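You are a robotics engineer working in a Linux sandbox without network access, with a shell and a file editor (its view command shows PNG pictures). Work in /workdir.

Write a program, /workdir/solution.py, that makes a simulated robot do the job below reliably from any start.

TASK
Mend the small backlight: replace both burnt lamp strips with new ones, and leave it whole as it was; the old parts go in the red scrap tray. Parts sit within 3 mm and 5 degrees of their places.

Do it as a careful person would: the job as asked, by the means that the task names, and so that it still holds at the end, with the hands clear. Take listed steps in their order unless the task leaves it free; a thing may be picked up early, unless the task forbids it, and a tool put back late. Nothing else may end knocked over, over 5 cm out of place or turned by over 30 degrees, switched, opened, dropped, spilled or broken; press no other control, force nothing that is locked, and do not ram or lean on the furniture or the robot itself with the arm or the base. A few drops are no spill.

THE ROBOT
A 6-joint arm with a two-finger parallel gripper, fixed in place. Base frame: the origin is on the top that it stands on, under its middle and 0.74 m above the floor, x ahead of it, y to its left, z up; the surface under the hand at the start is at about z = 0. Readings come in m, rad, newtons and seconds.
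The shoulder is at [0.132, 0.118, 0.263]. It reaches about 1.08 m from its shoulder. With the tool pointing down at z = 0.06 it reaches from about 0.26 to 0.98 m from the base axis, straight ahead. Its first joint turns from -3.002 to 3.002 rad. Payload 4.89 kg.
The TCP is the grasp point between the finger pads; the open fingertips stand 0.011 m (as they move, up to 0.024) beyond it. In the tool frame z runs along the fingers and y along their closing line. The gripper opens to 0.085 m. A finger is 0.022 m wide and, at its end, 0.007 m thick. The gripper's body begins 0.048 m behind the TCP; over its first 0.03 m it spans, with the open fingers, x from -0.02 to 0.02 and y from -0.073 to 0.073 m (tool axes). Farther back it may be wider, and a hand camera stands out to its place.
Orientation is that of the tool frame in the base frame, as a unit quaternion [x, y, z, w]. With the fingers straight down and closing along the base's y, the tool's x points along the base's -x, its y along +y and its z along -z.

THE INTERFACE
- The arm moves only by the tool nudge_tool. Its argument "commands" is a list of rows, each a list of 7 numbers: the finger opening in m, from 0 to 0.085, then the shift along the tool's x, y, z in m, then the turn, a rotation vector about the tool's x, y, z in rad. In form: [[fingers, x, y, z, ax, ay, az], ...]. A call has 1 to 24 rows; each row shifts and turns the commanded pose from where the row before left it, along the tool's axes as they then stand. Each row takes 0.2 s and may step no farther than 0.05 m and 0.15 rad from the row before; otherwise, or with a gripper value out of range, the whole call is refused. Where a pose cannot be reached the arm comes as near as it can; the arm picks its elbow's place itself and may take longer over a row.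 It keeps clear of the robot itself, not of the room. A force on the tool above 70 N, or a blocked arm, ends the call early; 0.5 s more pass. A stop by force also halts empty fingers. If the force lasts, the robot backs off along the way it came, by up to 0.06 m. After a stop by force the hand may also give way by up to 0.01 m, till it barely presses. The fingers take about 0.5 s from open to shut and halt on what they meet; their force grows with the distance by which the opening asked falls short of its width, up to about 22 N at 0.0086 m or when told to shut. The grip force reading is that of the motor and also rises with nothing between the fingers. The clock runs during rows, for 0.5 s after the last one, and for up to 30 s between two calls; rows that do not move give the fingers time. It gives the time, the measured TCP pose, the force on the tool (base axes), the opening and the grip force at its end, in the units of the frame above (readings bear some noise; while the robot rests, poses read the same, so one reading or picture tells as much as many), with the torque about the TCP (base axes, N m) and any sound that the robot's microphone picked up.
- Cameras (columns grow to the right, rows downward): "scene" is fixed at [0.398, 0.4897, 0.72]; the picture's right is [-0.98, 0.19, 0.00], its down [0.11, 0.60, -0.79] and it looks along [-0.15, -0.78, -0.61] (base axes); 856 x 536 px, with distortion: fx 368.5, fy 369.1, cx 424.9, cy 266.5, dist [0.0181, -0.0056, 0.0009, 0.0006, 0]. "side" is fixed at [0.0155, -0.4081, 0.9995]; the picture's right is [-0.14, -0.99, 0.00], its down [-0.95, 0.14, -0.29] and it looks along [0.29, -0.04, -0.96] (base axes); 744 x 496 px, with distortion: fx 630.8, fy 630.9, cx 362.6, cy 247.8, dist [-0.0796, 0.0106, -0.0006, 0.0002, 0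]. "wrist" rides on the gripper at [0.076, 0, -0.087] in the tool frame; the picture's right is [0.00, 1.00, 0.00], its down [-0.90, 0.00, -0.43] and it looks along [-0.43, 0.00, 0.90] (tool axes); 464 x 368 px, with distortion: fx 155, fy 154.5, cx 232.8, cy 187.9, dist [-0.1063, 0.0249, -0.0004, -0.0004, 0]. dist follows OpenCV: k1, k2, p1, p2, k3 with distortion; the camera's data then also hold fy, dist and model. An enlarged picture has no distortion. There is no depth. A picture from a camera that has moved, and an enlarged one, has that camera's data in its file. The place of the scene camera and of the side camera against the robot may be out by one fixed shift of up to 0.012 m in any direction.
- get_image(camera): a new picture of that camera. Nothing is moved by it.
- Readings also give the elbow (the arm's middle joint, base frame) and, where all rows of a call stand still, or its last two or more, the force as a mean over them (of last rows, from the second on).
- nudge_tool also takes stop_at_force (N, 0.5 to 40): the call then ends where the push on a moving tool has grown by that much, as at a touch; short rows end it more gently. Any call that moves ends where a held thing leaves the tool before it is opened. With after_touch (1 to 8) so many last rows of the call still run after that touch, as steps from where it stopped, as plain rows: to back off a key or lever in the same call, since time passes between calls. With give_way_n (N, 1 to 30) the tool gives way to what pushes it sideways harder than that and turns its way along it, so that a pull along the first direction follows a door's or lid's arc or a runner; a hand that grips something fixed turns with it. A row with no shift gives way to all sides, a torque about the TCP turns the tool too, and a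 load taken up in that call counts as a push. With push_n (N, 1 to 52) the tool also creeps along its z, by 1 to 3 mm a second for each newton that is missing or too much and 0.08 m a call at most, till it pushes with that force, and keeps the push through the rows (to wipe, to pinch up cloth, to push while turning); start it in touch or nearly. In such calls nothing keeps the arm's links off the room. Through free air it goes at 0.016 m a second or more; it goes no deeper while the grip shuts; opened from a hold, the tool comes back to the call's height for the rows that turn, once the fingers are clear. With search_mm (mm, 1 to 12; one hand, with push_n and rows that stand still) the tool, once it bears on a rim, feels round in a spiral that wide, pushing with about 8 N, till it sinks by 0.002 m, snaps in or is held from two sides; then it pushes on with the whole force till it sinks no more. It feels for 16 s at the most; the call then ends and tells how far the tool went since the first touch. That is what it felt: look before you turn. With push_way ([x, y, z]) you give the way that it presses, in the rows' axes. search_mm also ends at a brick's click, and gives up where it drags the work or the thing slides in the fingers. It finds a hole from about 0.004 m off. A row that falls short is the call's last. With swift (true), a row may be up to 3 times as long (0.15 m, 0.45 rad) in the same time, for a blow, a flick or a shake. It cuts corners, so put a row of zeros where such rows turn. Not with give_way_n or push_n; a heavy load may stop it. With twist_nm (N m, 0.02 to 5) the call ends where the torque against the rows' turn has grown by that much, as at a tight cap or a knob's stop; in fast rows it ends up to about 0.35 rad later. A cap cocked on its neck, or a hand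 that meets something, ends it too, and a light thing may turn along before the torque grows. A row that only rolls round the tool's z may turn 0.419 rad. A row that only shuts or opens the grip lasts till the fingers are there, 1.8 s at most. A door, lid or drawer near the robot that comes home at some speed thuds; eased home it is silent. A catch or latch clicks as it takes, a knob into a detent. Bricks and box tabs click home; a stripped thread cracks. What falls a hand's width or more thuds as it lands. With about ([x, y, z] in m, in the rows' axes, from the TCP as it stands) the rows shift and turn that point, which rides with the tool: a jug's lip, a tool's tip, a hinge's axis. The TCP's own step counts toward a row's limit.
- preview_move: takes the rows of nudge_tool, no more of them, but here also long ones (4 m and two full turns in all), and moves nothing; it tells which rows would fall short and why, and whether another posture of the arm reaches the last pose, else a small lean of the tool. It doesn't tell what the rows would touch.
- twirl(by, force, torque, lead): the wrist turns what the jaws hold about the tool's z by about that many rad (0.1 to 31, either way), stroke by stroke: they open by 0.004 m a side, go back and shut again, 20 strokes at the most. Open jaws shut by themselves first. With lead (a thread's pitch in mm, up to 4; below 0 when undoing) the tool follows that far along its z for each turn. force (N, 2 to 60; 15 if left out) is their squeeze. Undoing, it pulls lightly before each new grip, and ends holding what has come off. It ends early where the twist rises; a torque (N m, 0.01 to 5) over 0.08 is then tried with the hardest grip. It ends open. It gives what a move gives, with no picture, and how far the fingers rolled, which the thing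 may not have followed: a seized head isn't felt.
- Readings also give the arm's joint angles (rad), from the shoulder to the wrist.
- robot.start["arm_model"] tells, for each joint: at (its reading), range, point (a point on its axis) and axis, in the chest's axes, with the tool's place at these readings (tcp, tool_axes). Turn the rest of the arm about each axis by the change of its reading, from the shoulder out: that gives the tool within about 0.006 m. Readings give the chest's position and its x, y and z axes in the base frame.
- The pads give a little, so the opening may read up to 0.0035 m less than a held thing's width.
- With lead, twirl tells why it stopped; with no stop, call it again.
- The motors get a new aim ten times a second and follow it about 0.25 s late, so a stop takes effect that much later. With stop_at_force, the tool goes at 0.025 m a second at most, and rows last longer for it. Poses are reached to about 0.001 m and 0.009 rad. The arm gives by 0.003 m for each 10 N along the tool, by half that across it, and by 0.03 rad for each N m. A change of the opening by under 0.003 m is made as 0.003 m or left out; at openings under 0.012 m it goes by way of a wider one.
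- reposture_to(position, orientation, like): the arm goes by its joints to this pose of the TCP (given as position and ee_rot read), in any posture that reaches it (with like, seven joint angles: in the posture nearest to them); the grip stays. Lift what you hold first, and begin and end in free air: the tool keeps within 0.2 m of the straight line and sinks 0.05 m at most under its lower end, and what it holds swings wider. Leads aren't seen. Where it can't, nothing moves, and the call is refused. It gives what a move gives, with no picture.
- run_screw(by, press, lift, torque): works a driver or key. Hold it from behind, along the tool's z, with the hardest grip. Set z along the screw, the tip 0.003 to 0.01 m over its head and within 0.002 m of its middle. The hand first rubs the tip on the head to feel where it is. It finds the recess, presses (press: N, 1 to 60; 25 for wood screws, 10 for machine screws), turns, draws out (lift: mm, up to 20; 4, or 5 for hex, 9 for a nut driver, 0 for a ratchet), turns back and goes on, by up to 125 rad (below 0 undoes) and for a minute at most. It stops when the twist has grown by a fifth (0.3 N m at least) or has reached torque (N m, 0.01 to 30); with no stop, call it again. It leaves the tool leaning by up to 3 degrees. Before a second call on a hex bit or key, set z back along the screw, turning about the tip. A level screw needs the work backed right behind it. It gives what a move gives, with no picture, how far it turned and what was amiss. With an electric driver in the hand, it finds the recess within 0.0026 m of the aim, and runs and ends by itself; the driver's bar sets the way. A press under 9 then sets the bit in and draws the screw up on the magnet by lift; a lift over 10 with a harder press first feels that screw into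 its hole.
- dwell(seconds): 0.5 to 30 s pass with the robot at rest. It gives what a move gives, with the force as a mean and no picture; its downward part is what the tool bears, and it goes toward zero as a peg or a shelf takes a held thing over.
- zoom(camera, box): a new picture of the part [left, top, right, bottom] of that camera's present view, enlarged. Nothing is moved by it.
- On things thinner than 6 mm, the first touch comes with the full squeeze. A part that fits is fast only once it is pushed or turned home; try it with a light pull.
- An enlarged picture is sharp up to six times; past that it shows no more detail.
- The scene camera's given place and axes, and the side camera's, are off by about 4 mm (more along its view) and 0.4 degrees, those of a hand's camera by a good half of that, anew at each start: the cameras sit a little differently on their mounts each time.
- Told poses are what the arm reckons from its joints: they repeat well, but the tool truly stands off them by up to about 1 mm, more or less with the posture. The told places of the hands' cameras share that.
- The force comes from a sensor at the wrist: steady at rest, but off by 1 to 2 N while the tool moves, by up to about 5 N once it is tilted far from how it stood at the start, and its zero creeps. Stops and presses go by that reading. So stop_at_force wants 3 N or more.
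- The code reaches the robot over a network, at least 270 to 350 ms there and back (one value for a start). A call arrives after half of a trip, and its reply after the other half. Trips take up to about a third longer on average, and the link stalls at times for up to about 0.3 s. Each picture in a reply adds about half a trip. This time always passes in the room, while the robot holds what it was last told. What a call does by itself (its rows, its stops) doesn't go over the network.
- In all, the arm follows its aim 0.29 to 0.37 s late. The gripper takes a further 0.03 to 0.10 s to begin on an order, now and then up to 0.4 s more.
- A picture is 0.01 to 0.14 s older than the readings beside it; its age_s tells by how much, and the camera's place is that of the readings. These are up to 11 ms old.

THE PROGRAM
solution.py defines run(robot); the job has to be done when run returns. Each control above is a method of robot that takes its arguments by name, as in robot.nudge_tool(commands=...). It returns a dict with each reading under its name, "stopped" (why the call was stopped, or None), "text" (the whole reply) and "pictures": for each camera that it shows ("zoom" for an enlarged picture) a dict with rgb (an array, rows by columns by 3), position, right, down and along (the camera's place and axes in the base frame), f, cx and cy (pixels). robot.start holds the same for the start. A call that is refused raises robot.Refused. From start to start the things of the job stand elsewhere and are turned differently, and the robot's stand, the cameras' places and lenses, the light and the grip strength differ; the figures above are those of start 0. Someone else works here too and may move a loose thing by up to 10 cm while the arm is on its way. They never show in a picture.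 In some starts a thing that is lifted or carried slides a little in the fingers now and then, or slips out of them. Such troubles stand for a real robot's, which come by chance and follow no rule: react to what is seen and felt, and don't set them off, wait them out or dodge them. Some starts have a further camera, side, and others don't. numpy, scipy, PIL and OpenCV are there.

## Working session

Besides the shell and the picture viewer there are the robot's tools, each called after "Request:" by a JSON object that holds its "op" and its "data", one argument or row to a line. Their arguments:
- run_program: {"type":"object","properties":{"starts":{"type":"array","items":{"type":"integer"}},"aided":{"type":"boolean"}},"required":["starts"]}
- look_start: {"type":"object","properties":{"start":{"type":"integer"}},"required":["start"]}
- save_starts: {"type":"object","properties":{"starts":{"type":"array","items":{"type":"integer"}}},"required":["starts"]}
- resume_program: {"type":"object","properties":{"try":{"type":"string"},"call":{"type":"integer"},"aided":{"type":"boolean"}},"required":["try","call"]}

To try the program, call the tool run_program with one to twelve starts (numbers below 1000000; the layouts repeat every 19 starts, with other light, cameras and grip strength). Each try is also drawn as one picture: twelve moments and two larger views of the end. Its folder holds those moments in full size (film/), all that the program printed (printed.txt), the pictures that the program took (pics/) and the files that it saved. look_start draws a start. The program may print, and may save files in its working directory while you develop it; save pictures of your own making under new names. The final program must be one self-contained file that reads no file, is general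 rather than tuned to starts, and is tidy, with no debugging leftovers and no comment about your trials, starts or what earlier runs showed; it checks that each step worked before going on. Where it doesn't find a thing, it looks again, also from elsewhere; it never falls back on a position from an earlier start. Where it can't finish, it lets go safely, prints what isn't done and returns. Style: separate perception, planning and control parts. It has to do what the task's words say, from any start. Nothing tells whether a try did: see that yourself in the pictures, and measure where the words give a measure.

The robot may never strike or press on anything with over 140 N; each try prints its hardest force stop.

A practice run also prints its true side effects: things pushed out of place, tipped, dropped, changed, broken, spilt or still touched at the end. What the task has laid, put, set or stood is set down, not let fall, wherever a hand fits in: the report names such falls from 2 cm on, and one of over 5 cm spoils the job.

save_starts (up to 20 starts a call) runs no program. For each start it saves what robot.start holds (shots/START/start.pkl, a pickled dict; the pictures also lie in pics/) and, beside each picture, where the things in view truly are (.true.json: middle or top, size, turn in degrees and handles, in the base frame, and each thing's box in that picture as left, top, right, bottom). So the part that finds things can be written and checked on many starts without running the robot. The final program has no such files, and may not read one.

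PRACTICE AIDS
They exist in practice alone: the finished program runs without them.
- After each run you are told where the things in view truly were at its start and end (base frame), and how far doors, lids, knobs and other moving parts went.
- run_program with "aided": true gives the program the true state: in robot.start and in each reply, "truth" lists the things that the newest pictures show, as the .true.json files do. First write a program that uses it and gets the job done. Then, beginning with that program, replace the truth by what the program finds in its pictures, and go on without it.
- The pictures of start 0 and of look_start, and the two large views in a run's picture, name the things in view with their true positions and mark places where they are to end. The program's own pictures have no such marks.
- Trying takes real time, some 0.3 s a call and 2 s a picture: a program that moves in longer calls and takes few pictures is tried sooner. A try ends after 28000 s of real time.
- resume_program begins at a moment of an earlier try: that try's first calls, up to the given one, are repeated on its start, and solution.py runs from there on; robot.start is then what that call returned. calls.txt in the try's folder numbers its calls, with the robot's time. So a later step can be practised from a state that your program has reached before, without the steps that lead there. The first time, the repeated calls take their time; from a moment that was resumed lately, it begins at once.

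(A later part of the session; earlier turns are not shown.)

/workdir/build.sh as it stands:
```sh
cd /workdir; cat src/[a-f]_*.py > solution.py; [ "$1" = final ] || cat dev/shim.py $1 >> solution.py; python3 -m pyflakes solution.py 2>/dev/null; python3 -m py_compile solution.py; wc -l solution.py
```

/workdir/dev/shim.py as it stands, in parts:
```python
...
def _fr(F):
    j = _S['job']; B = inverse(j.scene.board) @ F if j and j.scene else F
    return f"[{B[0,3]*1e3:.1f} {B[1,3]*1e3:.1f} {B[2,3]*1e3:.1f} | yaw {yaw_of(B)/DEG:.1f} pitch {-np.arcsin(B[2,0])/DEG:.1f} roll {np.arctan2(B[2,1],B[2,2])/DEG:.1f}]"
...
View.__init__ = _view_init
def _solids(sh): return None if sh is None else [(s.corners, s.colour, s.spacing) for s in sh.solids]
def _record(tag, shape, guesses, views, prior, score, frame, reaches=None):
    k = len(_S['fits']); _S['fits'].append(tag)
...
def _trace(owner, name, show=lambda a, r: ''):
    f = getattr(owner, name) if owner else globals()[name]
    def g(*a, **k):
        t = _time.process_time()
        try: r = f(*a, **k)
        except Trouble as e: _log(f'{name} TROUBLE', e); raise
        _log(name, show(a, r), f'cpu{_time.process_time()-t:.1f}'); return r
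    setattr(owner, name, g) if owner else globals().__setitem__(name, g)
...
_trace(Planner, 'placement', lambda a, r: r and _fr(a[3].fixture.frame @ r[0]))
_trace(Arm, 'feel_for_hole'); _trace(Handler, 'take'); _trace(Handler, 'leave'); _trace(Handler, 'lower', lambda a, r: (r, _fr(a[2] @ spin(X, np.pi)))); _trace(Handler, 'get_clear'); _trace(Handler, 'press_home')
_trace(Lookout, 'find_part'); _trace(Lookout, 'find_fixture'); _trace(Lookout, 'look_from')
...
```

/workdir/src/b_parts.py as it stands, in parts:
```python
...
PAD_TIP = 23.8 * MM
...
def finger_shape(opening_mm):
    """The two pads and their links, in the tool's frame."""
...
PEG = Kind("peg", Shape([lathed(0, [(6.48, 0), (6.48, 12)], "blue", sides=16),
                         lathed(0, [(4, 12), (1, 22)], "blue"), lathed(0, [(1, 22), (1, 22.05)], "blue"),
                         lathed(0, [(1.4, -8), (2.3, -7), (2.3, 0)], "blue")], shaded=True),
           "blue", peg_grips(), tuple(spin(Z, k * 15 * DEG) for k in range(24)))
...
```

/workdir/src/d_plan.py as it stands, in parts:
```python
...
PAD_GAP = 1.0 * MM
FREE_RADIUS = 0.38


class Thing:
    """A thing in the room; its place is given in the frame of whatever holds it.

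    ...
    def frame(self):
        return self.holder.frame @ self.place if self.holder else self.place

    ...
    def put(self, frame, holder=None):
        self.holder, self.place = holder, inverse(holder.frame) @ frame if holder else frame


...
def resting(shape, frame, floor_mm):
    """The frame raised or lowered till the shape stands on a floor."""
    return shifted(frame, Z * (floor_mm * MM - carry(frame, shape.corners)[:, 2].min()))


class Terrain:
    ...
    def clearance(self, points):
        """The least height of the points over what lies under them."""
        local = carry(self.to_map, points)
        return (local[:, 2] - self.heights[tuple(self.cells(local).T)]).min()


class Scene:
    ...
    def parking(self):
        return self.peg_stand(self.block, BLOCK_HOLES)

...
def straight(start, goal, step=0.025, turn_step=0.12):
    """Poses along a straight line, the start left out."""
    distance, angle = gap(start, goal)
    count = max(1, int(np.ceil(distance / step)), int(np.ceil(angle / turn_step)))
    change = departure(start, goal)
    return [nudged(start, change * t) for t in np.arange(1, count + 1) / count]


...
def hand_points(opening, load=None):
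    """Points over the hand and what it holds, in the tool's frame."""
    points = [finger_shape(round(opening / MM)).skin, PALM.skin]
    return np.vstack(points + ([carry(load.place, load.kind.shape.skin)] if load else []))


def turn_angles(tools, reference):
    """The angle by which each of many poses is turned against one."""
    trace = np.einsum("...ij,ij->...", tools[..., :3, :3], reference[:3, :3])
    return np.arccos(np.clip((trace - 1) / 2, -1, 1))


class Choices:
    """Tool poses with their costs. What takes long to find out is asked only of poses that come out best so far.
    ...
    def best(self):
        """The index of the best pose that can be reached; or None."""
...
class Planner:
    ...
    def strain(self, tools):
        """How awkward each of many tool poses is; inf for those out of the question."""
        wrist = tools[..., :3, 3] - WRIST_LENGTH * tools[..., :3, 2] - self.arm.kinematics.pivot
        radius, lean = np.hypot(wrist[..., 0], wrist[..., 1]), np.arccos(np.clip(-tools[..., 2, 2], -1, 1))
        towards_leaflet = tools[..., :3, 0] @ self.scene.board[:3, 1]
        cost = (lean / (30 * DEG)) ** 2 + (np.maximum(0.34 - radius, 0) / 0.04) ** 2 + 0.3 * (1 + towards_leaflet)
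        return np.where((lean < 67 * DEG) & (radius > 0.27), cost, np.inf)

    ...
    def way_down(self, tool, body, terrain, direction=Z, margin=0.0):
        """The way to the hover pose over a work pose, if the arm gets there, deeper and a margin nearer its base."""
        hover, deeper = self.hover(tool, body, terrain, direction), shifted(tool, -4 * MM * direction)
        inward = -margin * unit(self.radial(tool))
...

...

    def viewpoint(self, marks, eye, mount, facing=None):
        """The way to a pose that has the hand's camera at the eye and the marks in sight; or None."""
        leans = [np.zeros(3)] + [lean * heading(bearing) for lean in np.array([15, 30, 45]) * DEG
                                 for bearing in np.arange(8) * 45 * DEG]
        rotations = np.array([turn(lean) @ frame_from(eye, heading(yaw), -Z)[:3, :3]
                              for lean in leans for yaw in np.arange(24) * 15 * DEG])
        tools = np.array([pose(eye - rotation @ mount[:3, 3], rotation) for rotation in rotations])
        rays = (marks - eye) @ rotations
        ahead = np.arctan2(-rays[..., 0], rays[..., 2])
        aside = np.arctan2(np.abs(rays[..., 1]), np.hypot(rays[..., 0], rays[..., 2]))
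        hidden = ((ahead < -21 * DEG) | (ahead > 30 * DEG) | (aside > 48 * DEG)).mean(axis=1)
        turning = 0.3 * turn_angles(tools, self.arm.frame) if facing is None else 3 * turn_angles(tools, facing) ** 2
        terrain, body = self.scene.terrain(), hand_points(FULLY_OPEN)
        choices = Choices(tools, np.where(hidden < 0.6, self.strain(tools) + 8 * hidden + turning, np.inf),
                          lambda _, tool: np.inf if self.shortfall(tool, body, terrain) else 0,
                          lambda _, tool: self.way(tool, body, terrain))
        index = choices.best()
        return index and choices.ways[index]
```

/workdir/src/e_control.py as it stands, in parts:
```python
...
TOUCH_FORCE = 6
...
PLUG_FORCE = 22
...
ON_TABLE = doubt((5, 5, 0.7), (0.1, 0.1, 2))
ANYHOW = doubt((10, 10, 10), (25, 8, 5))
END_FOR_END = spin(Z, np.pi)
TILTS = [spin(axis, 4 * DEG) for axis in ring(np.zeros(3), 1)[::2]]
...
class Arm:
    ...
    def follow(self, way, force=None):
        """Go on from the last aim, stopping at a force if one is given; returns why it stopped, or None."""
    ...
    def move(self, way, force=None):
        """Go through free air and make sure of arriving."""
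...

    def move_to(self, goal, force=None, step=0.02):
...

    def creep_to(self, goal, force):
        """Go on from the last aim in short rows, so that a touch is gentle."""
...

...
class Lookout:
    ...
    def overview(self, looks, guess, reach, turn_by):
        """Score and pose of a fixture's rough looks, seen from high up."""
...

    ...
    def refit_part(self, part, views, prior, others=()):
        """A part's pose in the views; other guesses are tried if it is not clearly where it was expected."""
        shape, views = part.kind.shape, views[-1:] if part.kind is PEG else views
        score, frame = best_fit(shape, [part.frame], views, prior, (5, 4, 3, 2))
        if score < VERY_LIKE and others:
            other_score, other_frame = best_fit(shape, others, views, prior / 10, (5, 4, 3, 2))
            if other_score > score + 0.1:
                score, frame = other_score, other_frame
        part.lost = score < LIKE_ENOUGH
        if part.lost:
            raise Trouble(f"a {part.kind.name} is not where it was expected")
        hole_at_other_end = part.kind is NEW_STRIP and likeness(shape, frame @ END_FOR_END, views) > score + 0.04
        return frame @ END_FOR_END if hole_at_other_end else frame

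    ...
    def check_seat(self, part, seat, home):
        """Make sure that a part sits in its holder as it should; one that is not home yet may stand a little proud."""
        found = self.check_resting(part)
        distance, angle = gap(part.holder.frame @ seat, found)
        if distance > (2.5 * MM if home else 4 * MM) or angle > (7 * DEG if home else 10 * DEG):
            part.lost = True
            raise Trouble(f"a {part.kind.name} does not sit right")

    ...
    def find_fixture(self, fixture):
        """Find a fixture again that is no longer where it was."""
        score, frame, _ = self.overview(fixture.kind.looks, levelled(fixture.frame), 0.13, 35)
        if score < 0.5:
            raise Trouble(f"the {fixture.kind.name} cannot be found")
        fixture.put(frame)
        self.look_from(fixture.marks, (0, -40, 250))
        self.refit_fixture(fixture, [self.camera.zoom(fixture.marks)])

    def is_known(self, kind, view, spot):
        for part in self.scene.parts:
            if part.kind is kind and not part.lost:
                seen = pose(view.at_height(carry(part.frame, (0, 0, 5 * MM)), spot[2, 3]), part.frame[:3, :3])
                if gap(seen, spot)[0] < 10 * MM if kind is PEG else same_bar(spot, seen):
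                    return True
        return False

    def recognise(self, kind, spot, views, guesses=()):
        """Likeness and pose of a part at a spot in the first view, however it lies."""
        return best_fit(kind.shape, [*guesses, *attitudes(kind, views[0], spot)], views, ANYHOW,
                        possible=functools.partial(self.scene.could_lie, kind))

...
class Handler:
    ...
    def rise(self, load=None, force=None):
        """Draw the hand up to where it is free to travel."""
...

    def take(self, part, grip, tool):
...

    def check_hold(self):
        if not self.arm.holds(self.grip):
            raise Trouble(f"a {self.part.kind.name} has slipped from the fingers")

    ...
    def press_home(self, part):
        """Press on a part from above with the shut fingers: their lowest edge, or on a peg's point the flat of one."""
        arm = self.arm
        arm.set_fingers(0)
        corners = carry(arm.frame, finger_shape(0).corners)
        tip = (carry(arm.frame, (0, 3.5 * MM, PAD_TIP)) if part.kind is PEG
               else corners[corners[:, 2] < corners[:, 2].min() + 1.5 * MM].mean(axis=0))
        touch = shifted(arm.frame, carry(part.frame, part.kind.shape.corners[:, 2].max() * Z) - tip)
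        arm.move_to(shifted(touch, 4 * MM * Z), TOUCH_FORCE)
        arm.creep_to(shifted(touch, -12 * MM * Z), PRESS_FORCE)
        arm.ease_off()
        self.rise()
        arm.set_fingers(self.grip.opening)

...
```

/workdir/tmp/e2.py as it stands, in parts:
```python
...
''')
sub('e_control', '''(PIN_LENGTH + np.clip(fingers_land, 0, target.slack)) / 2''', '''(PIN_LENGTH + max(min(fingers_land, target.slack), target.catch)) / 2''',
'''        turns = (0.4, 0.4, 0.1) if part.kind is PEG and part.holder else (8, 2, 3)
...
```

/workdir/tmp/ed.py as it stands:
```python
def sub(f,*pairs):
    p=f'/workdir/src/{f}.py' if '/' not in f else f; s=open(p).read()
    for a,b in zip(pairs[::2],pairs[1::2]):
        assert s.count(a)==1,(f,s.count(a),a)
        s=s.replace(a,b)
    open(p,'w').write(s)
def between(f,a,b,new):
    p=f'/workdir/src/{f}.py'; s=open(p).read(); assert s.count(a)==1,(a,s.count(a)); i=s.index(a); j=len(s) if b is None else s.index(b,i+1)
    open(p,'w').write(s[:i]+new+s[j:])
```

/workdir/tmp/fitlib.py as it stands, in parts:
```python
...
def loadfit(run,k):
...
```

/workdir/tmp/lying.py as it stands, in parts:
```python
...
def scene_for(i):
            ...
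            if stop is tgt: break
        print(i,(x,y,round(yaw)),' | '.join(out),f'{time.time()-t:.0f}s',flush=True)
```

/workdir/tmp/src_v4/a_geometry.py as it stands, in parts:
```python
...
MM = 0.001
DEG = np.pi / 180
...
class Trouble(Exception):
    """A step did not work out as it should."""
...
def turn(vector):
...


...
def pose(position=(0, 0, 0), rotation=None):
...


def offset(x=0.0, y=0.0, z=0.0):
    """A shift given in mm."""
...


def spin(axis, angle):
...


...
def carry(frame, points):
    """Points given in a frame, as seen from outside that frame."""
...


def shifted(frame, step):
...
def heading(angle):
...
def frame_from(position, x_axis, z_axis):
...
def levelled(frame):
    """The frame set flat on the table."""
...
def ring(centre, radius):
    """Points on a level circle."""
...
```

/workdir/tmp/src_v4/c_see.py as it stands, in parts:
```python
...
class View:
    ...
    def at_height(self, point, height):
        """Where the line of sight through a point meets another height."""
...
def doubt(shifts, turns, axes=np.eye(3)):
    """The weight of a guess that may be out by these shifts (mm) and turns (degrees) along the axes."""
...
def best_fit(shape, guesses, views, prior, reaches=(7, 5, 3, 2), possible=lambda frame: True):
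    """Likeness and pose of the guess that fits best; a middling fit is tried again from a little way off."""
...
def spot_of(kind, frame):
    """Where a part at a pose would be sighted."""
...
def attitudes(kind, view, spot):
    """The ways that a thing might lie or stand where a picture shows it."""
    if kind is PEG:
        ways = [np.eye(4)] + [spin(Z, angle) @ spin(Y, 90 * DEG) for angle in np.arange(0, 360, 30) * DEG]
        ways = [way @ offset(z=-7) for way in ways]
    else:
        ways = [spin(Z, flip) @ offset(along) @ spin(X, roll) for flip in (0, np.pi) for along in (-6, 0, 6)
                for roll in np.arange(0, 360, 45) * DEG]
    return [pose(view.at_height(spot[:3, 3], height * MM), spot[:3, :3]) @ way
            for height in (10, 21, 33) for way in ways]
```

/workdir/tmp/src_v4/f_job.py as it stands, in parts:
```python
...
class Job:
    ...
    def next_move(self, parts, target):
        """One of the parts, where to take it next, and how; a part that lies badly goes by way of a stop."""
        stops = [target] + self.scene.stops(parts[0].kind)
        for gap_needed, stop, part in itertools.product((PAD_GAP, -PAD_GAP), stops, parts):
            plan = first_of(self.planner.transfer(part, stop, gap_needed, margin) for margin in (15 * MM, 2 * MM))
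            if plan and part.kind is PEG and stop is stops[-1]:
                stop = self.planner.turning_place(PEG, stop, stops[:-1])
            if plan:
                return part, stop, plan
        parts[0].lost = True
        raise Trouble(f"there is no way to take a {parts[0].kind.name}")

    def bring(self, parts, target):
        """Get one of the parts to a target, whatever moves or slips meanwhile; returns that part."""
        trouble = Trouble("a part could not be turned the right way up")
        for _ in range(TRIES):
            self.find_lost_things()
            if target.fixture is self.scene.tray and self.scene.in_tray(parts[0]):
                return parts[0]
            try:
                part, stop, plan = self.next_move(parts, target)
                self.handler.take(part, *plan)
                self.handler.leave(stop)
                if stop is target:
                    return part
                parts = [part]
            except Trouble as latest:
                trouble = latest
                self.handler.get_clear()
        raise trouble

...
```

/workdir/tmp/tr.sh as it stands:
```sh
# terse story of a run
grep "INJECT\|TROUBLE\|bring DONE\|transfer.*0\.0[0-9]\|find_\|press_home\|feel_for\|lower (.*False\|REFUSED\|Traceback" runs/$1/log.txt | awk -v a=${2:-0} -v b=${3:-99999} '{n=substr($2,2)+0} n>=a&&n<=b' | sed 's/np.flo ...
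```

```bash
cd /workdir && grep -h "TROUBLE" runs/0{15,16,17,18,19,20,21}_*/log.txt | sed 's/^ *[0-9.]* #[0-9]* *//; s/in row [0-9]*//' | cut -c1-110 | sort | uniq -c | sort -rn | head -30
cat > tmp/e3.py <<'EOF'
import sys; sys.path.insert(0,'tmp')
from ed import *
sub('c_see', '''        ways = [np.eye(4)] + [spin(Z, angle) @ spin(Y, 90 * DEG) for angle in np.arange(0, 360, 30) * DEG]
''', '''        ways = [np.eye(4)] + [spin(Z, yaw * DEG) @ spin(Y, tilt * DEG) for yaw in range(0, 360, 30) for tilt in (45, 90)]
''')
sub('e_control', '''                seen = pose(view.at_height(carry(part.frame, (0, 0, 5 * MM)), spot[2, 3]), part.frame[:3, :3])
''', '''                seen = spot_of(kind, part.frame)
                seen[:3, 3] = view.at_height(carry(part.frame, (0, 0, 5 * MM)), spot[2, 3])
''',
'''        score, frame, _ = self.overview(fixture.kind.looks, levelled(fixture.frame), 0.13, 35)
        if score < 0.5:''', '''        score, frame, _ = self.overview(fixture.kind.looks, levelled(fixture.frame), 0.13, 35)
        if score < 0.25:''',
'''ANYHOW = doubt((10, 10, 10), (25, 8, 5))
''', '',
'''        return best_fit(kind.shape, [*guesses, *attitudes(kind, views[0], spot)], views, ANYHOW,
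''', '''        anyhow = doubt((10, 10, 10), (25, 25 if kind is PEG else 8, 5))
        return best_fit(kind.shape, [*guesses, *attitudes(kind, views[0], spot)], views, anyhow,
''',
'''            if other_score > score + 0.1:''', '''            if other_score > score + (0.2 if part.kind is PEG else 0.1):''',
'''distance > (2.5 * MM if home else 4 * MM)''', '''distance > (2.5 * MM if home else 5.5 * MM)''')
sub('f_job', '''        for gap_needed, stop, part in itertools.product((PAD_GAP, -PAD_GAP), stops, parts):
''', '''        toppled_peg = parts[0].kind is PEG and parts[0].holder is None
        gaps = (-PAD_GAP / 2 if toppled_peg else PAD_GAP, -PAD_GAP)
        for gap_needed, stop, part in itertools.product(gaps, stops, parts):
''')
EOF
python3 tmp/e3.py; sh build.sh dev/inject.py; cat tmp/refit2.py; python3 tmp/lying.py 3 4 2>&1 | tail -14
```

```text
     27 leave TROUBLE injected slip
     19 look_from TROUBLE there is no way to a viewpoint
      8 take TROUBLE the arm did not arrive (stopped : the force on the tool changed by as much as was asked; the comm
      8 leave TROUBLE the peg block is not where it was
      8 leave TROUBLE a peg is not where it was expected
      6 leave TROUBLE a peg cannot be brought to the backlight as it is held
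      5 take TROUBLE a new strip is not where it was expected
      4 leave TROUBLE a peg does not sit right
      4 leave TROUBLE a peg does not go into the peg block
      3 take TROUBLE a new strip has been moved
      3 bring TROUBLE there is no way to take a peg
      2 take TROUBLE a peg is not where it was expected
      2 leave TROUBLE the scrap tray is not where it was
      2 leave TROUBLE the backlight is not where it was
      2 leave TROUBLE a peg does not go into the backlight
      2 leave TROUBLE a peg cannot be brought to the peg block as it is held
      2 leave TROUBLE a new strip is not where it was expected
      2 find_part TROUBLE a peg cannot be found
      2 find_part TROUBLE a new strip cannot be found
      2 find_fixture TROUBLE the scrap tray cannot be found
      2 bring TROUBLE the scrap tray cannot be found
      2 bring TROUBLE a peg is not where it was expected
      2 bring TROUBLE a peg cannot be found
      2 bring TROUBLE a new strip cannot be found
      1 take TROUBLE the fingers missed a peg
      1 take TROUBLE the arm did not arrive (stopped : the held thing left the tool; the commanded pose is now the mea
      1 leave TROUBLE a new strip does not sit right
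      1 get_clear TROUBLE the arm did not arrive (it fell short)
      1 bring TROUBLE the backlight is not where it was
      1 bring TROUBLE the arm did not arrive (stopped : the force on the tool changed by as much as was asked; the com
1885 solution.py
import sys; sys.path.insert(0,'/workdir/tmp')
from fitlib import *
from multiprocessing import Pool
jobs=[]
for a in sys.argv[1:]:
    if 'start' in a: run=a
    else: jobs.append((run,int(a)))
def one(j):
    d=loadfit(*j)
    if len(d['guesses'])==97:
        g=d['guesses'][0]; d['guesses']=[g]+attitudes(KINDS[d['name']],d['views'][0],frame_from(g[:3,3],heading(yaw_of(g)),Z))
    s,f=best_fit(d['shape'],d['guesses'],d['views'],d['prior'],*d['reaches'])
    def err(f):
        c=carry(f,(0,0,.007 if d['name']=='peg' else .002)); near=[np.array(x['centre'])-c for x in d['truth'] if 'centre' in x and x['name'].split()[-1]==d['name'].split()[-1]]
        return '%.0f'%(np.linalg.norm(min(near,key=np.linalg.norm))*1e3) if near else ''
    return f"{j[0]} {j[1]} {d['name']} n{len(d['guesses'])} {d['score']:.2f} e{err(d['frame'])} -> {s:.2f} e{err(f)} roll {np.degrees(np.arctan2(f[2,1],f[2,2])):.0f}"
with Pool(2) as p:
    for o in p.imap(one,jobs): print(o)
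3 (-100, -18, 240) w13 c0.0 0>0 back1 | w13 c0.8 30>60 peg 48 | w13 c0.3 30>30 back24 10s
3 (-100, -40, 90) w13 c1.3 30>60 peg 48 | w13 c0.3 30>30 back24 5s
3 (-134.5, 30, 90) w30 c2.3 0>0 back1 | w13 c0.8 30>60 peg 48 | w13 c0.3 30>30 back24 19s
3 (0, -110.4, 0) w30 c3.2 15>0 back1 | w13 c0.8 30>60 peg 48 | w13 c0.3 30>30 back24 19s
3 (-235, -80, 184) w13 c0.3 21>15 back1 | w13 c0.8 30>60 peg 48 | w13 c0.3 30>30 back24 9s
3 (-250, -180, 342) w13 c1.0 60>30 back24 1s
4 (-100, -18, 240) w13 c1.3 30>60 peg 48 | w13 c0.0 0>0 back24 8s
4 (-100, -40, 90) w13 c1.3 30>60 peg 48 | w13 c0.0 0>0 back24 8s
4 (-134.5, 30, 90) w30 c2.3 0>0 back1 | w13 c0.8 30>60 peg 48 | w13 c0.0 0>0 back24 23s
4 (0, -110.4, 0) w30 c3.2 15>0 back1 | w13 c0.8 30>60 peg 48 | w13 c0.0 0>0 back24 19s
4 (-235, -80, 52) w13 c1.3 0>0 back1 | w13 c0.8 30>60 peg 48 | w13 c0.0 0>0 back24 20s
4 (-250, -180, 342) w13 c1.3 30>60 peg 48 | w13 c0.0 0>0 back24 10sgrep: runs/018_*/log.txt: No such file or directory
grep: runs/019_*/log.txt: No such file or directory
```

```bash
cd /workdir && grep -B1 "take TROUBLE the arm did not arrive (stopped in row [0-9]*: the force" runs/0{15,16,17,20,21}_*/log.txt | grep " mv" | sed 's/  */ /g; s/runs.//; s/.log.txt//' | cut -c1-130; python3 - <<'EOF'
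import sys; sys.path.insert(0,'/workdir/tmp')
from fitlib import *
for k in (14,18,21,11,15,19):
    d=loadfit('021_start327',k); v=d['views']; g=d['guesses'][0]
    spot=spot_of(PEG,g if len(v)>1 else d['frame'])
    s,f=best_fit(PEG.shape,([g] if len(v)>1 else [])+attitudes(PEG,v[0],spot),v,doubt((10,10,10),(25,25,5)))
    print(k,len(v),round(d['score'],2),round(s,2),f[:3,3]*1e3,np.degrees(np.arccos(f[2,2])))
EOF
```

```text
016_start56- 671.3 #451 mv5 g38 f6 [-247.9 -85.0 38.3 | yaw -92.9 pitch 5.2 roll -0.2] F [ 0. -0.2 0.2] w38.1/0 stopped in row 5: 
016_start56- 735.0 #507 mv5 g38 f6 [-247.7 -85.2 38.5 | yaw -95.1 pitch 3.9 roll -0.2] F [-0.1 1.1 0.2] w37.6/0 stopped in row 5: 
016_start56- 766.0 #534 mv5 g38 f6 [-248.1 -83.5 38.3 | yaw -95.1 pitch 4.5 roll -0.3] F [-0.3 0.4 0. ] w37.6/0 stopped in row 5: 
016_start56- 797.3 #561 mv5 g38 f6 [-247.7 -83.3 39.9 | yaw -94.6 pitch -1.3 roll 0.2] F [ 0.2 0.2 -0.5] w38.4/0 stopped in row 5:
016_start56- 828.5 #588 mv5 g38 f6 [-247.7 -85.3 39.1 | yaw -94.8 pitch 5.0 roll -0.2] F [-0.3 0.9 0.8] w38.1/0 stopped in row 5: 
016_start56- 859.3 #615 mv5 g38 f6 [-247.1 -82.9 40.7 | yaw -95.1 pitch -2.0 roll -0.1] F [-0.2 0.6 -0.5] w38.1/0 stopped in row 4
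016_start56- 890.1 #642 mv5 g38 f6 [-247.4 -84.4 39.8 | yaw -95.1 pitch 1.7 roll -0.2] F [-0.1 0.8 0.3] w38.1/0 stopped in row 5: 
016_start56- 921.5 #669 mv5 g38 f6 [-247.5 -84.0 39.2 | yaw -95.1 pitch 0.7 roll -0.0] F [-0.4 1.8 0.2] w38.1/0 stopped in row 5: 
14 3 0.41 0.96 [ 709.5 -190.8   14.9] 46.4415159673522
18 3 0.42 0.95 [ 709.7 -190.9   14.7] 47.04094238706524
21 3 0.4 0.93 [ 709.7 -190.9   15. ] 46.7973442843667
11 1 0.48 0.97 [ 709.3 -190.6   16.6] 47.26026109775861
15 1 0.78 0.96 [ 710.9 -190.6   18. ] 47.24699869906939
19 1 0.69 0.97 [ 710.3 -190.9   14.6] 47.590513197407475
```

```bash
cd /workdir && cat > tmp/e4.py <<'EOF'
import sys; sys.path.insert(0,'tmp')
from ed import *
sub('d_plan', '''FREE_RADIUS = 0.38
''', '''FREE_RADIUS = 0.38
LEANS = [np.zeros(3)] + [lean * DEG * heading(bearing * DEG) for lean in (15, 30, 45) for bearing in range(0, 360, 45)]
HAND_TURNS = np.array([pose(rotation=turn(lean)) @ frame_from(np.zeros(3), heading(yaw * DEG), -Z)
                       for lean in LEANS for yaw in range(0, 360, 15)])
''',
'''        leans = [np.zeros(3)] + [lean * heading(bearing) for lean in np.array([15, 30, 45]) * DEG
                                 for bearing in np.arange(8) * 45 * DEG]
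        rotations = np.array([turn(lean) @ frame_from(eye, heading(yaw), -Z)[:3, :3]
                              for lean in leans for yaw in np.arange(24) * 15 * DEG])
        tools = np.array([pose(eye - rotation @ mount[:3, 3], rotation) for rotation in rotations])
        rays = (marks - eye) @ rotations
''', '''        tools = np.array([shifted(tool, eye - carry(tool, mount[:3, 3])) for tool in HAND_TURNS])
        rays = (marks - eye) @ tools[:, :3, :3]
''',
'''def turn_angles(''', '''def lowest(points):
    """The middle of the lowest few among many points."""
    return points[points[:, 2] < points[:, 2].min() + 1.5 * MM].mean(axis=0)


def fingertip(tool):
    """Where the shut fingers meet something flat under them."""
    return lowest(carry(tool, finger_shape(0).corners))


def turn_angles(''',
'''    def viewpoint(self''', '''    def drag(self, part):
        """To drag a part by its top onto more open ground: the way to over it, the touching pose and the step; or None."""
        terrain, body = self.scene.terrain(without=part), hand_points(0)
        skin = carry(part.frame, part.kind.shape.skin)
        tools = np.array([shifted(tool, -lowest(-skin) - fingertip(tool)) for tool in HAND_TURNS])

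        def room(points, step):
            return terrain.clearance(np.vstack([points + share * step for share in (0, 0.3, 0.6, 1)]))

        def roughness(step):
            return sum(abs(terrain.clearance(point[None])) for point in ring(lowest(skin) + step, 20 * MM))

        steps = [step for step in ring(np.zeros(3), 30 * MM) if room(skin, step) > min(terrain.clearance(skin), 0) - 2 * MM]
        for step in sorted(steps, key=roughness)[:4]:
            choices = Choices(tools, self.strain(tools), lambda _, tool: 0 if room(carry(tool, body), step) > 0 else np.inf,
                              lambda _, tool: self.way_down(tool, body, terrain))
            index = choices.best()
            if index:
                return choices.ways[index], tools[index], step
        return None

    def viewpoint(self''')
sub('e_control', '''        corners = carry(arm.frame, finger_shape(0).corners)
        tip = (carry(arm.frame, (0, 3.5 * MM, PAD_TIP)) if part.kind is PEG
               else corners[corners[:, 2] < corners[:, 2].min() + 1.5 * MM].mean(axis=0))
''', '''        tip = carry(arm.frame, (0, 3.5 * MM, PAD_TIP)) if part.kind is PEG else fingertip(arm.frame)
''',
'''    def check_hold(self):''', '''    def drag(self, part):
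        """Draw a loose part that leaves the fingers no room a little way along, under the shut fingertips."""
        arm, plan = self.arm, None if part.holder else self.planner.drag(part)
        part.lost = True
        if plan is None:
            raise Trouble(f"there is no way to take a {part.kind.name}")
        way, tool, step = plan
        arm.opening = 0
        arm.move(way + way[-1:])
        arm.move_to(shifted(tool, 4 * MM * Z), TOUCH_FORCE)
        if arm.creep_to(shifted(tool, -4 * MM * Z), TOUCH_FORCE):
            bearing_down = shifted(arm.frame, -1.5 * MM * Z)
            arm.follow([bearing_down] + straight(bearing_down, shifted(bearing_down, step), 3 * MM), PLUG_FORCE)
        self.rise()

    def check_hold(self):''')
sub('f_job', '''; a part that lies badly goes by way of a stop."""''', '''; or None. A part that lies badly goes by way of a stop."""''',
'''        parts[0].lost = True
        raise Trouble(f"there is no way to take a {parts[0].kind.name}")
''', '''        return None
''',
'''                part, stop, plan = self.next_move(parts, target)
                self.handler.take(part, *plan)
''', '''                move = self.next_move(parts, target)
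                if move is None:
                    self.handler.drag(parts[0])
                    continue
                part, stop, plan = move
                self.handler.take(part, *plan)
''',
'''"a part could not be turned the right way up"''', '''"a part lies too awkwardly"''')
sub('dev/shim.py'.join(['/workdir/','']), "_trace(Arm, 'feel_for_hole');", "_trace(Planner, 'drag', lambda a, r: r and (_fr(r[1] @ spin(X, np.pi)), r[2] * 1e3)); _trace(Handler, 'drag'); _trace(Arm, 'feel_for_hole');")
EOF
python3 tmp/e4.py; sh build.sh; sed -i 's/INJECT\\|/INJECT\\|drag\\|/' tmp/tr.sh
cat > tmp/dragt.py <<'EOF'
import sys; sys.path.insert(0,'/workdir/tmp')
from lying import *
for i in (7,4,3,1):
    m,job,sc=scene_for(i); peg=sc.parts[4]
    for x,y,yaw,fl in [(-232.6,-86,121,8),(-230,-111,90,8),(-230,-111,0,8),(-230,-60,0,8),(-198,-108,45,14),(-134.5,30,90,14)]:
        peg.put(resting(PEG.shape,m.B@offset(x,y)@spin(Z,yaw*DEG)@spin(Y,90*DEG)@offset(z=-6),fl)); out=[]; t=time.time()
        for k in range(3):
            mv=job.next_move([peg],sc.parking())
            if mv: out.append(f'grip w{mv[2][0].width*1e3:.0f}'); break
            p=job.planner.drag(peg)
            if not p: out.append('NODRAG'); break
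            out.append(f"lean{np.degrees(np.arccos(-p[1][2,2])):.0f} {(m.B[:3,:3].T@p[2])[:2]*1e3}"); peg.put(shifted(peg.frame,p[2]))
        print(i,(x,y,yaw),' | '.join(out),f'{time.time()-t:.0f}s',flush=True)
EOF
python3 tmp/dragt.py 2>&1 | tail -30
```

```text
1902 solution.py
Still running in the background as job /tmp/bash_jobs.1000/f43876371f0c (pid 7679).
```

```bash
cat /tmp/bash_jobs.1000/f43876371f0c/stdout; nproc
```

```text
1902 solution.py
7 (-232.6, -86, 121) lean15 [-15.  26.] | lean15 [ 0. 30.] | lean15 [ -0. -30.] 90s
7 (-230, -111, 90) grip w30 15s
7 (-230, -111, 0) grip w13 16s
7 (-230, -60, 0) grip w13 17s
7 (-198, -108, 45) lean15 [15. 26.] | grip w13 32s
7 (-134.5, 30, 90) grip w30 14s
4 (-232.6, -86, 121) grip w30 16s
4 (-230, -111, 90) grip w30 15s
4 (-230, -111, 0) grip w13 19s
4 (-230, -60, 0) grip w13 21s
4 (-198, -108, 45) lean0 [15. 26.] | grip w13 39s
4 (-134.5, 30, 90) grip w30 16s
3 (-232.6, -86, 121) lean30 [-7.8 29. ] | grip w13 43s
3 (-230, -111, 90) grip w30 15s
3 (-230, -111, 0) grip w13 18s
3 (-230, -60, 0) grip w13 18s
3 (-198, -108, 45) lean30 [21.2 21.2] | grip w13 51s
3 (-134.5, 30, 90) grip w30 16s
1 (-232.6, -86, 121) grip w30 15s
1 (-230, -111, 90) grip w30 16s
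1 (-230, -111, 0) grip w13 17s
1 (-230, -60, 0) grip w13 18s
1 (-198, -108, 45) lean0 [15. 26.] | grip w13 38s
1 (-134.5, 30, 90) grip w30 17s
2
```

```bash
cd /workdir && cat > tmp/e5.py <<'EOF'
import sys; sys.path.insert(0,'tmp')
from ed import *
sub('d_plan', '''            return sum(abs(terrain.clearance(point[None])) for point in ring(lowest(skin) + step, 20 * MM))

        steps = [step for step in ring(np.zeros(3), 30 * MM) if room(skin, step) > min(terrain.clearance(skin), 0) - 2 * MM]
''', '''            around = np.vstack([ring(lowest(skin) + step, radius * MM) for radius in (14, 19, 24)])
            return sum(abs(terrain.clearance(point[None])) for point in around)

        steps = [step for length in (12, 24, 36) for step in ring(np.zeros(3), length * MM)
                 if room(skin, step) > min(terrain.clearance(skin), 0) - 2 * MM]
''')
EOF
python3 tmp/e5.py; sh build.sh; sed -i 's/for i in (7,4,3,1)/for i in (7,3)/; s/\[(-232.6,-86,121,8),.*\]:/[(-232.6,-86,121,8),(-198,-108,45,14),(-228,-100,50,8)]:/' tmp/dragt.py; timeout 550 python3 tmp/dragt.py 2>&1 | tail -30
```

```text
1904 solution.py
7 (-232.6, -86, 121) lean15 [-10.4   6. ] | grip w13 33s
7 (-198, -108, 45) lean15 [18.  31.2] | grip w13 52s
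7 (-228, -100, 50) lean15 [-18.   31.2] | grip w13 50s
3 (-232.6, -86, 121) lean30 [-6.2 23.2] | grip w13 46s
3 (-198, -108, 45) lean30 [17. 17.] | grip w13 35s
3 (-228, -100, 50) lean30 [-6.2 23.2] | grip w13 49s
```

```bash
cd /workdir && sh build.sh dev/inject.py
```

```text
1933 solution.py
```

Request:
{"op": "run_program", "data": {
  "starts": [301,306,311,316,320,327],
  "aided": true
}}

```text
start 301: the program ran to its end; ended at 1189 s after 719 calls; force stops 0; side effects: none; picture: runs/022_start301/film.png
truly, at the start (base frame, m): white lamp strip middle [0.317, -0.19, 0.022], turned -90.0 degrees; spacer peg middle [0.236, -0.37, 0.03], turned -90.0 degrees; white lamp strip middle [0.292, -0.47, 0.025], turned -90.0 degrees; spacer peg middle [0.236, -0.47, 0.03], turned -90.0 degrees; white lamp strip middle [0.317, -0.25, 0.022], turned -90.0 degrees; spacer peg middle [0.236, -0.57, 0.03], turned -90.0 degrees; white lamp strip middle [0.292, -0.67, 0.025], turned -90.0 degrees; spacer peg middle [0.236, -0.67, 0.03], turned -90.0 degrees; burnt lamp strip middle [0.292, -0.37, 0.025], turned -90.0 degrees; burnt lamp strip middle [0.292, -0.57, 0.025], turned -90.0 degrees; scrap tray top [0.292, -0.825, 0.012], turned -90.0 degrees; backlight pan middle [0.292, -0.52, 0.017], turned -90.0 degrees; grey job board middle [0.292, -0.525, 0.01], turned -90.0 degrees
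truly, at the end (base frame, m): white lamp strip middle [0.292, -0.368, 0.025], turned -90.0 degrees; spacer peg middle [0.236, -0.368, 0.029], turned 144.0 degrees; white lamp strip middle [0.292, -0.468, 0.025], turned -90.0 degrees; spacer peg middle [0.236, -0.468, 0.03], turned -90.0 degrees; white lamp strip middle [0.302, -0.328, 0.022], turned -73.0 degrees; spacer peg middle [0.18, -0.25, 0.027], turned 3.0 degrees; white lamp strip middle [0.292, -0.668, 0.025], turned -90.0 degrees; spacer peg middle [0.236, -0.668, 0.03], turned -90.0 degrees; burnt lamp strip middle [0.306, -0.842, 0.022], turned -90.0 degrees; burnt lamp strip middle [0.291, -0.517, 0.024], turned -90.0 degrees; scrap tray top [0.292, -0.825, 0.012], turned -90.0 degrees; backlight pan middle [0.292, -0.518, 0.017], turned -90.0 degrees; grey job board middle [0.292, -0.525, 0.01], turned -90.0 degrees; leaflet middle [0.569, -0.534, 0.133], turned -87.0 degrees; red scrap tray middle [0.292, -0.825, 0.021], turned -90.0 degrees
Stopped: a burnt strip cannot be brought to the scrap tray as it is held.
Not done: scrap the burnt one of strip 3; plug in the new one of strip 3; put back the peg of strip 3; make sure that the burnt strips have stayed in the tray.

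start 306: the program ran to its end; ended at 1508 s after 880 calls; force stops 0; side effects: none; picture: runs/022_start306/film.png
truly, at the start (base frame, m): white lamp strip middle [0.317, -0.19, 0.022], turned -90.0 degrees; spacer peg middle [0.236, -0.37, 0.03], turned -90.0 degrees; white lamp strip middle [0.292, -0.47, 0.025], turned -90.0 degrees; spacer peg middle [0.236, -0.47, 0.03], turned -90.0 degrees; white lamp strip middle [0.317, -0.25, 0.022], turned -90.0 degrees; spacer peg middle [0.236, -0.57, 0.03], turned -90.0 degrees; white lamp strip middle [0.292, -0.67, 0.025], turned -90.0 degrees; spacer peg middle [0.236, -0.67, 0.03], turned -90.0 degrees; burnt lamp strip middle [0.292, -0.37, 0.025], turned -90.0 degrees; burnt lamp strip middle [0.292, -0.57, 0.025], turned -90.0 degrees; scrap tray top [0.292, -0.825, 0.012], turned -90.0 degrees; leaflet middle [0.551, -0.494, 0.133], turned -91.0 degrees
truly, at the end (base frame, m): white lamp strip middle [0.292, -0.57, 0.025], turned -90.0 degrees; spacer peg middle [0.236, -0.37, 0.029], turned 40.0 degrees; white lamp strip middle [0.292, -0.47, 0.025], turned -90.0 degrees; spacer peg middle [0.236, -0.47, 0.03], turned -90.0 degrees; white lamp strip middle [0.292, -0.37, 0.025], turned -90.0 degrees; spacer peg middle [0.232, -0.569, 0.034], turned -57.0 degrees; white lamp strip middle [0.292, -0.67, 0.025], turned -90.0 degrees; spacer peg middle [0.236, -0.67, 0.03], turned -90.0 degrees; burnt lamp strip middle [0.307, -0.844, 0.022], turned -90.0 degrees; burnt lamp strip middle [0.279, -0.807, 0.022], turned -90.0 degrees; scrap tray top [0.292, -0.825, 0.012], turned -90.0 degrees; backlight pan middle [0.292, -0.52, 0.017], turned -90.0 degrees; grey job board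 middle [0.292, -0.525, 0.01], turned -90.0 degrees; red scrap tray middle [0.292, -0.825, 0.021], turned -90.0 degrees; leaflet middle [0.551, -0.494, 0.133], turned -91.0 degrees
Stopped: a peg is not where it was expected.
Not done: put back the peg of strip 3; make sure that the burnt strips have stayed in the tray.

start 311: the program ran to its end; ended at 759 s after 512 calls; force stops 0; side effects: none; picture: runs/022_start311/film.png
truly, at the start (base frame, m): white lamp strip middle [0.317, -0.14, 0.022], turned -90.0 degrees; spacer peg middle [0.236, -0.32, 0.03], turned -90.0 degrees; white lamp strip middle [0.292, -0.42, 0.025], turned -90.0 degrees; spacer peg middle [0.236, -0.42, 0.03], turned -90.0 degrees; white lamp strip middle [0.317, -0.2, 0.022], turned -90.0 degrees; spacer peg middle [0.236, -0.52, 0.03], turned -90.0 degrees; white lamp strip middle [0.292, -0.62, 0.025], turned -90.0 degrees; spacer peg middle [0.236, -0.62, 0.03], turned -90.0 degrees; burnt lamp strip middle [0.292, -0.32, 0.025], turned -90.0 degrees; burnt lamp strip middle [0.292, -0.52, 0.025], turned -90.0 degrees; scrap tray top [0.292, -0.775, 0.012], turned -90.0 degrees; backlight pan middle [0.292, -0.47, 0.017], turned -90.0 degrees; grey job board middle [0.292, -0.475, 0.01], turned -90.0 degrees
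truly, at the end (base frame, m): white lamp strip middle [0.292, -0.32, 0.025], turned -90.0 degrees; spacer peg middle [0.236, -0.32, 0.029], turned 7.0 degrees; white lamp strip middle [0.292, -0.42, 0.025], turned -90.0 degrees; spacer peg middle [0.236, -0.42, 0.03], turned -90.0 degrees; white lamp strip middle [0.307, -0.218, 0.018], turned 91.0 degrees; spacer peg middle [0.234, -0.54, 0.021], turned -35.0 degrees; white lamp strip middle [0.292, -0.62, 0.025], turned -90.0 degrees; spacer peg middle [0.236, -0.62, 0.03], turned -90.0 degrees; burnt lamp strip middle [0.305, -0.793, 0.022], turned -90.0 degrees; burnt lamp strip middle [0.292, -0.52, 0.025], turned -90.0 degrees; scrap tray top [0.292, -0.775, 0.012], turned -90.0 degrees; backlight pan middle [0.292, -0.47, 0.017], turned -90.0 degrees; grey job board middle [0.292, -0.475, 0.01], turned -90.0 degrees; red scrap tray middle [0.292, -0.775, 0.021], turned -90.0 degrees; leaflet middle [0.57, -0.443, 0.133], turned -86.0 degrees
Stopped: the fingers missed a peg.
Not done: take out the peg of strip 3; scrap the burnt one of strip 3; plug in the new one of strip 3; put back the peg of strip 3; make sure that the burnt strips have stayed in the tray.

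start 316: the program ran to its end; ended at 1344 s after 719 calls; force stops 0; side effects: none; picture: runs/022_start316/film.png
truly, at the start (base frame, m): white lamp strip middle [0.33, -0.091, 0.013], turned 114.0 degrees; spacer peg middle [0.236, -0.32, 0.03], turned -90.0 degrees; white lamp strip middle [0.292, -0.42, 0.025], turned -90.0 degrees; spacer peg middle [0.236, -0.42, 0.03], turned -90.0 degrees; white lamp strip middle [0.317, -0.2, 0.022], turned -90.0 degrees; spacer peg middle [0.236, -0.52, 0.03], turned -90.0 degrees; white lamp strip middle [0.292, -0.62, 0.025], turned -90.0 degrees; spacer peg middle [0.236, -0.62, 0.03], turned -90.0 degrees; burnt lamp strip middle [0.292, -0.32, 0.025], turned -90.0 degrees; burnt lamp strip middle [0.292, -0.52, 0.025], turned -90.0 degrees; scrap tray top [0.292, -0.775, 0.012], turned -90.0 degrees; leaflet middle [0.557, -0.435, 0.133], turned -88.0 degrees; backlight pan middle [0.292, -0.47, 0.017], turned -90.0 degrees; grey job board middle [0.292, -0.475, 0.01], turned -90.0 degrees
truly, at the end (base frame, m): white lamp strip middle [0.292, -0.32, 0.025], turned -90.0 degrees; spacer peg middle [0.236, -0.32, 0.029], turned 53.0 degrees; white lamp strip middle [0.292, -0.42, 0.025], turned -90.0 degrees; spacer peg middle [0.236, -0.42, 0.03], turned -90.0 degrees; white lamp strip middle [0.292, -0.52, 0.025], turned -90.0 degrees; spacer peg middle [0.236, -0.519, 0.031], turned -67.0 degrees; white lamp strip middle [0.292, -0.62, 0.025], turned -90.0 degrees; spacer peg middle [0.236, -0.62, 0.03], turned -90.0 degrees; burnt lamp strip middle [0.306, -0.793, 0.022], turned -90.0 degrees; burnt lamp strip middle [0.28, -0.757, 0.022], turned -90.0 degrees; scrap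 tray top [0.292, -0.775, 0.012], turned -90.0 degrees; red scrap tray middle [0.292, -0.775, 0.021], turned -90.0 degrees; backlight pan middle [0.292, -0.47, 0.017], turned -90.0 degrees; grey job board middle [0.292, -0.475, 0.01], turned -90.0 degrees
The backlight is mended.

start 320: the program ran to its end; ended at 1010 s after 599 calls; force stops 0; side effects: none; picture: runs/022_start320/film.png
truly, at the start (base frame, m): white lamp strip middle [0.317, -0.19, 0.022], turned -90.0 degrees; spacer peg middle [0.236, -0.37, 0.03], turned -90.0 degrees; white lamp strip middle [0.292, -0.47, 0.025], turned -90.0 degrees; spacer peg middle [0.236, -0.47, 0.03], turned -90.0 degrees; white lamp strip middle [0.317, -0.25, 0.022], turned -90.0 degrees; spacer peg middle [0.236, -0.57, 0.03], turned -90.0 degrees; white lamp strip middle [0.292, -0.67, 0.025], turned -90.0 degrees; spacer peg middle [0.236, -0.67, 0.03], turned -90.0 degrees; burnt lamp strip middle [0.292, -0.37, 0.025], turned -90.0 degrees; burnt lamp strip middle [0.292, -0.57, 0.025], turned -90.0 degrees; scrap tray top [0.292, -0.825, 0.012], turned -90.0 degrees; backlight pan middle [0.292, -0.52, 0.017], turned -90.0 degrees; grey job board middle [0.292, -0.525, 0.01], turned -90.0 degrees; leaflet middle [0.569, -0.534, 0.133], turned -87.0 degrees; red scrap tray middle [0.292, -0.825, 0.021], turned -90.0 degrees
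truly, at the end (base frame, m): white lamp strip middle [0.292, -0.57, 0.025], turned -90.0 degrees; spacer peg middle [0.236, -0.37, 0.029], turned -132.0 degrees; white lamp strip middle [0.292, -0.47, 0.025], turned -90.0 degrees; spacer peg middle [0.236, -0.47, 0.03], turned -90.0 degrees; white lamp strip middle [0.292, -0.37, 0.025], turned -90.0 degrees; spacer peg middle [0.236, -0.57, 0.03], turned 13.0 degrees; white lamp strip middle [0.292, -0.67, 0.025], turned -90.0 degrees; spacer peg middle [0.236, -0.67, 0.03], turned -90.0 degrees; burnt lamp strip middle [0.305, -0.844, 0.022], turned -90.0 degrees; burnt lamp strip middle [0.28, -0.808, 0.022], turned -90.0 degrees; scrap tray top [0.292, -0.825, 0.012], turned -90.0 degrees; red scrap tray middle [0.292, -0.825, 0.021], turned -90.0 degrees; backlight pan middle [0.292, -0.52, 0.017], turned -90.0 degrees; grey job board middle [0.292, -0.525, 0.01], turned -90.0 degrees; leaflet middle [0.569, -0.534, 0.133], turned -87.0 degrees
The backlight is mended.

start 327: the program ran to its end; ended at 1201 s after 684 calls; force stops 0; side effects: none; picture: runs/022_start327/film.png
truly, at the start (base frame, m): white lamp strip middle [0.856, -0.319, 0.015], turned 130.0 degrees; spacer peg middle [0.63, -0.236, 0.03], turned 180.0 degrees; white lamp strip middle [0.53, -0.292, 0.025], turned 180.0 degrees; spacer peg middle [0.53, -0.236, 0.03], turned 180.0 degrees; white lamp strip middle [0.75, -0.317, 0.022], turned 180.0 degrees; spacer peg middle [0.43, -0.236, 0.03], turned 180.0 degrees; white lamp strip middle [0.33, -0.292, 0.025], turned 180.0 degrees; spacer peg middle [0.33, -0.236, 0.03], turned 180.0 degrees; burnt lamp strip middle [0.63, -0.292, 0.025], turned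 180.0 degrees; burnt lamp strip middle [0.43, -0.292, 0.025], turned 180.0 degrees; scrap tray top [0.175, -0.292, 0.012], turned 180.0 degrees; red scrap tray middle [0.175, -0.292, 0.021], turned 180.0 degrees; leaflet middle [0.404, -0.576, 0.133], turned 178.0 degrees
truly, at the end (base frame, m): white lamp strip middle [0.63, -0.292, 0.025], turned 180.0 degrees; spacer peg middle [0.63, -0.236, 0.029], turned 137.0 degrees; white lamp strip middle [0.53, -0.292, 0.025], turned 180.0 degrees; spacer peg middle [0.53, -0.236, 0.03], turned 180.0 degrees; white lamp strip middle [0.67, -0.302, 0.022], turned -162.0 degrees; spacer peg middle [0.75, -0.18, 0.027], turned 91.0 degrees; white lamp strip middle [0.33, -0.292, 0.025], turned 180.0 degrees; spacer peg middle [0.33, -0.236, 0.03], turned 180.0 degrees; burnt lamp strip middle [0.195, -0.278, 0.021], turned 178.0 degrees; burnt lamp strip middle [0.48, -0.292, 0.024], turned 180.0 degrees; scrap tray top [0.175, -0.292, 0.012], turned 180.0 degrees; backlight pan middle [0.48, -0.292, 0.017], turned 180.0 degrees; grey job board middle [0.475, -0.292, 0.01], turned 180.0 degrees; leaflet middle [0.404, -0.576, 0.133], turned 178.0 degrees; red scrap tray middle [0.175, -0.292, 0.021], turned 180.0 degrees
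Stopped: a burnt strip cannot be brought to the scrap tray as it is held.
Not done: scrap the burnt one of strip 3; plug in the new one of strip 3; put back the peg of strip 3; make sure that the burnt strips have stayed in the tray.
```

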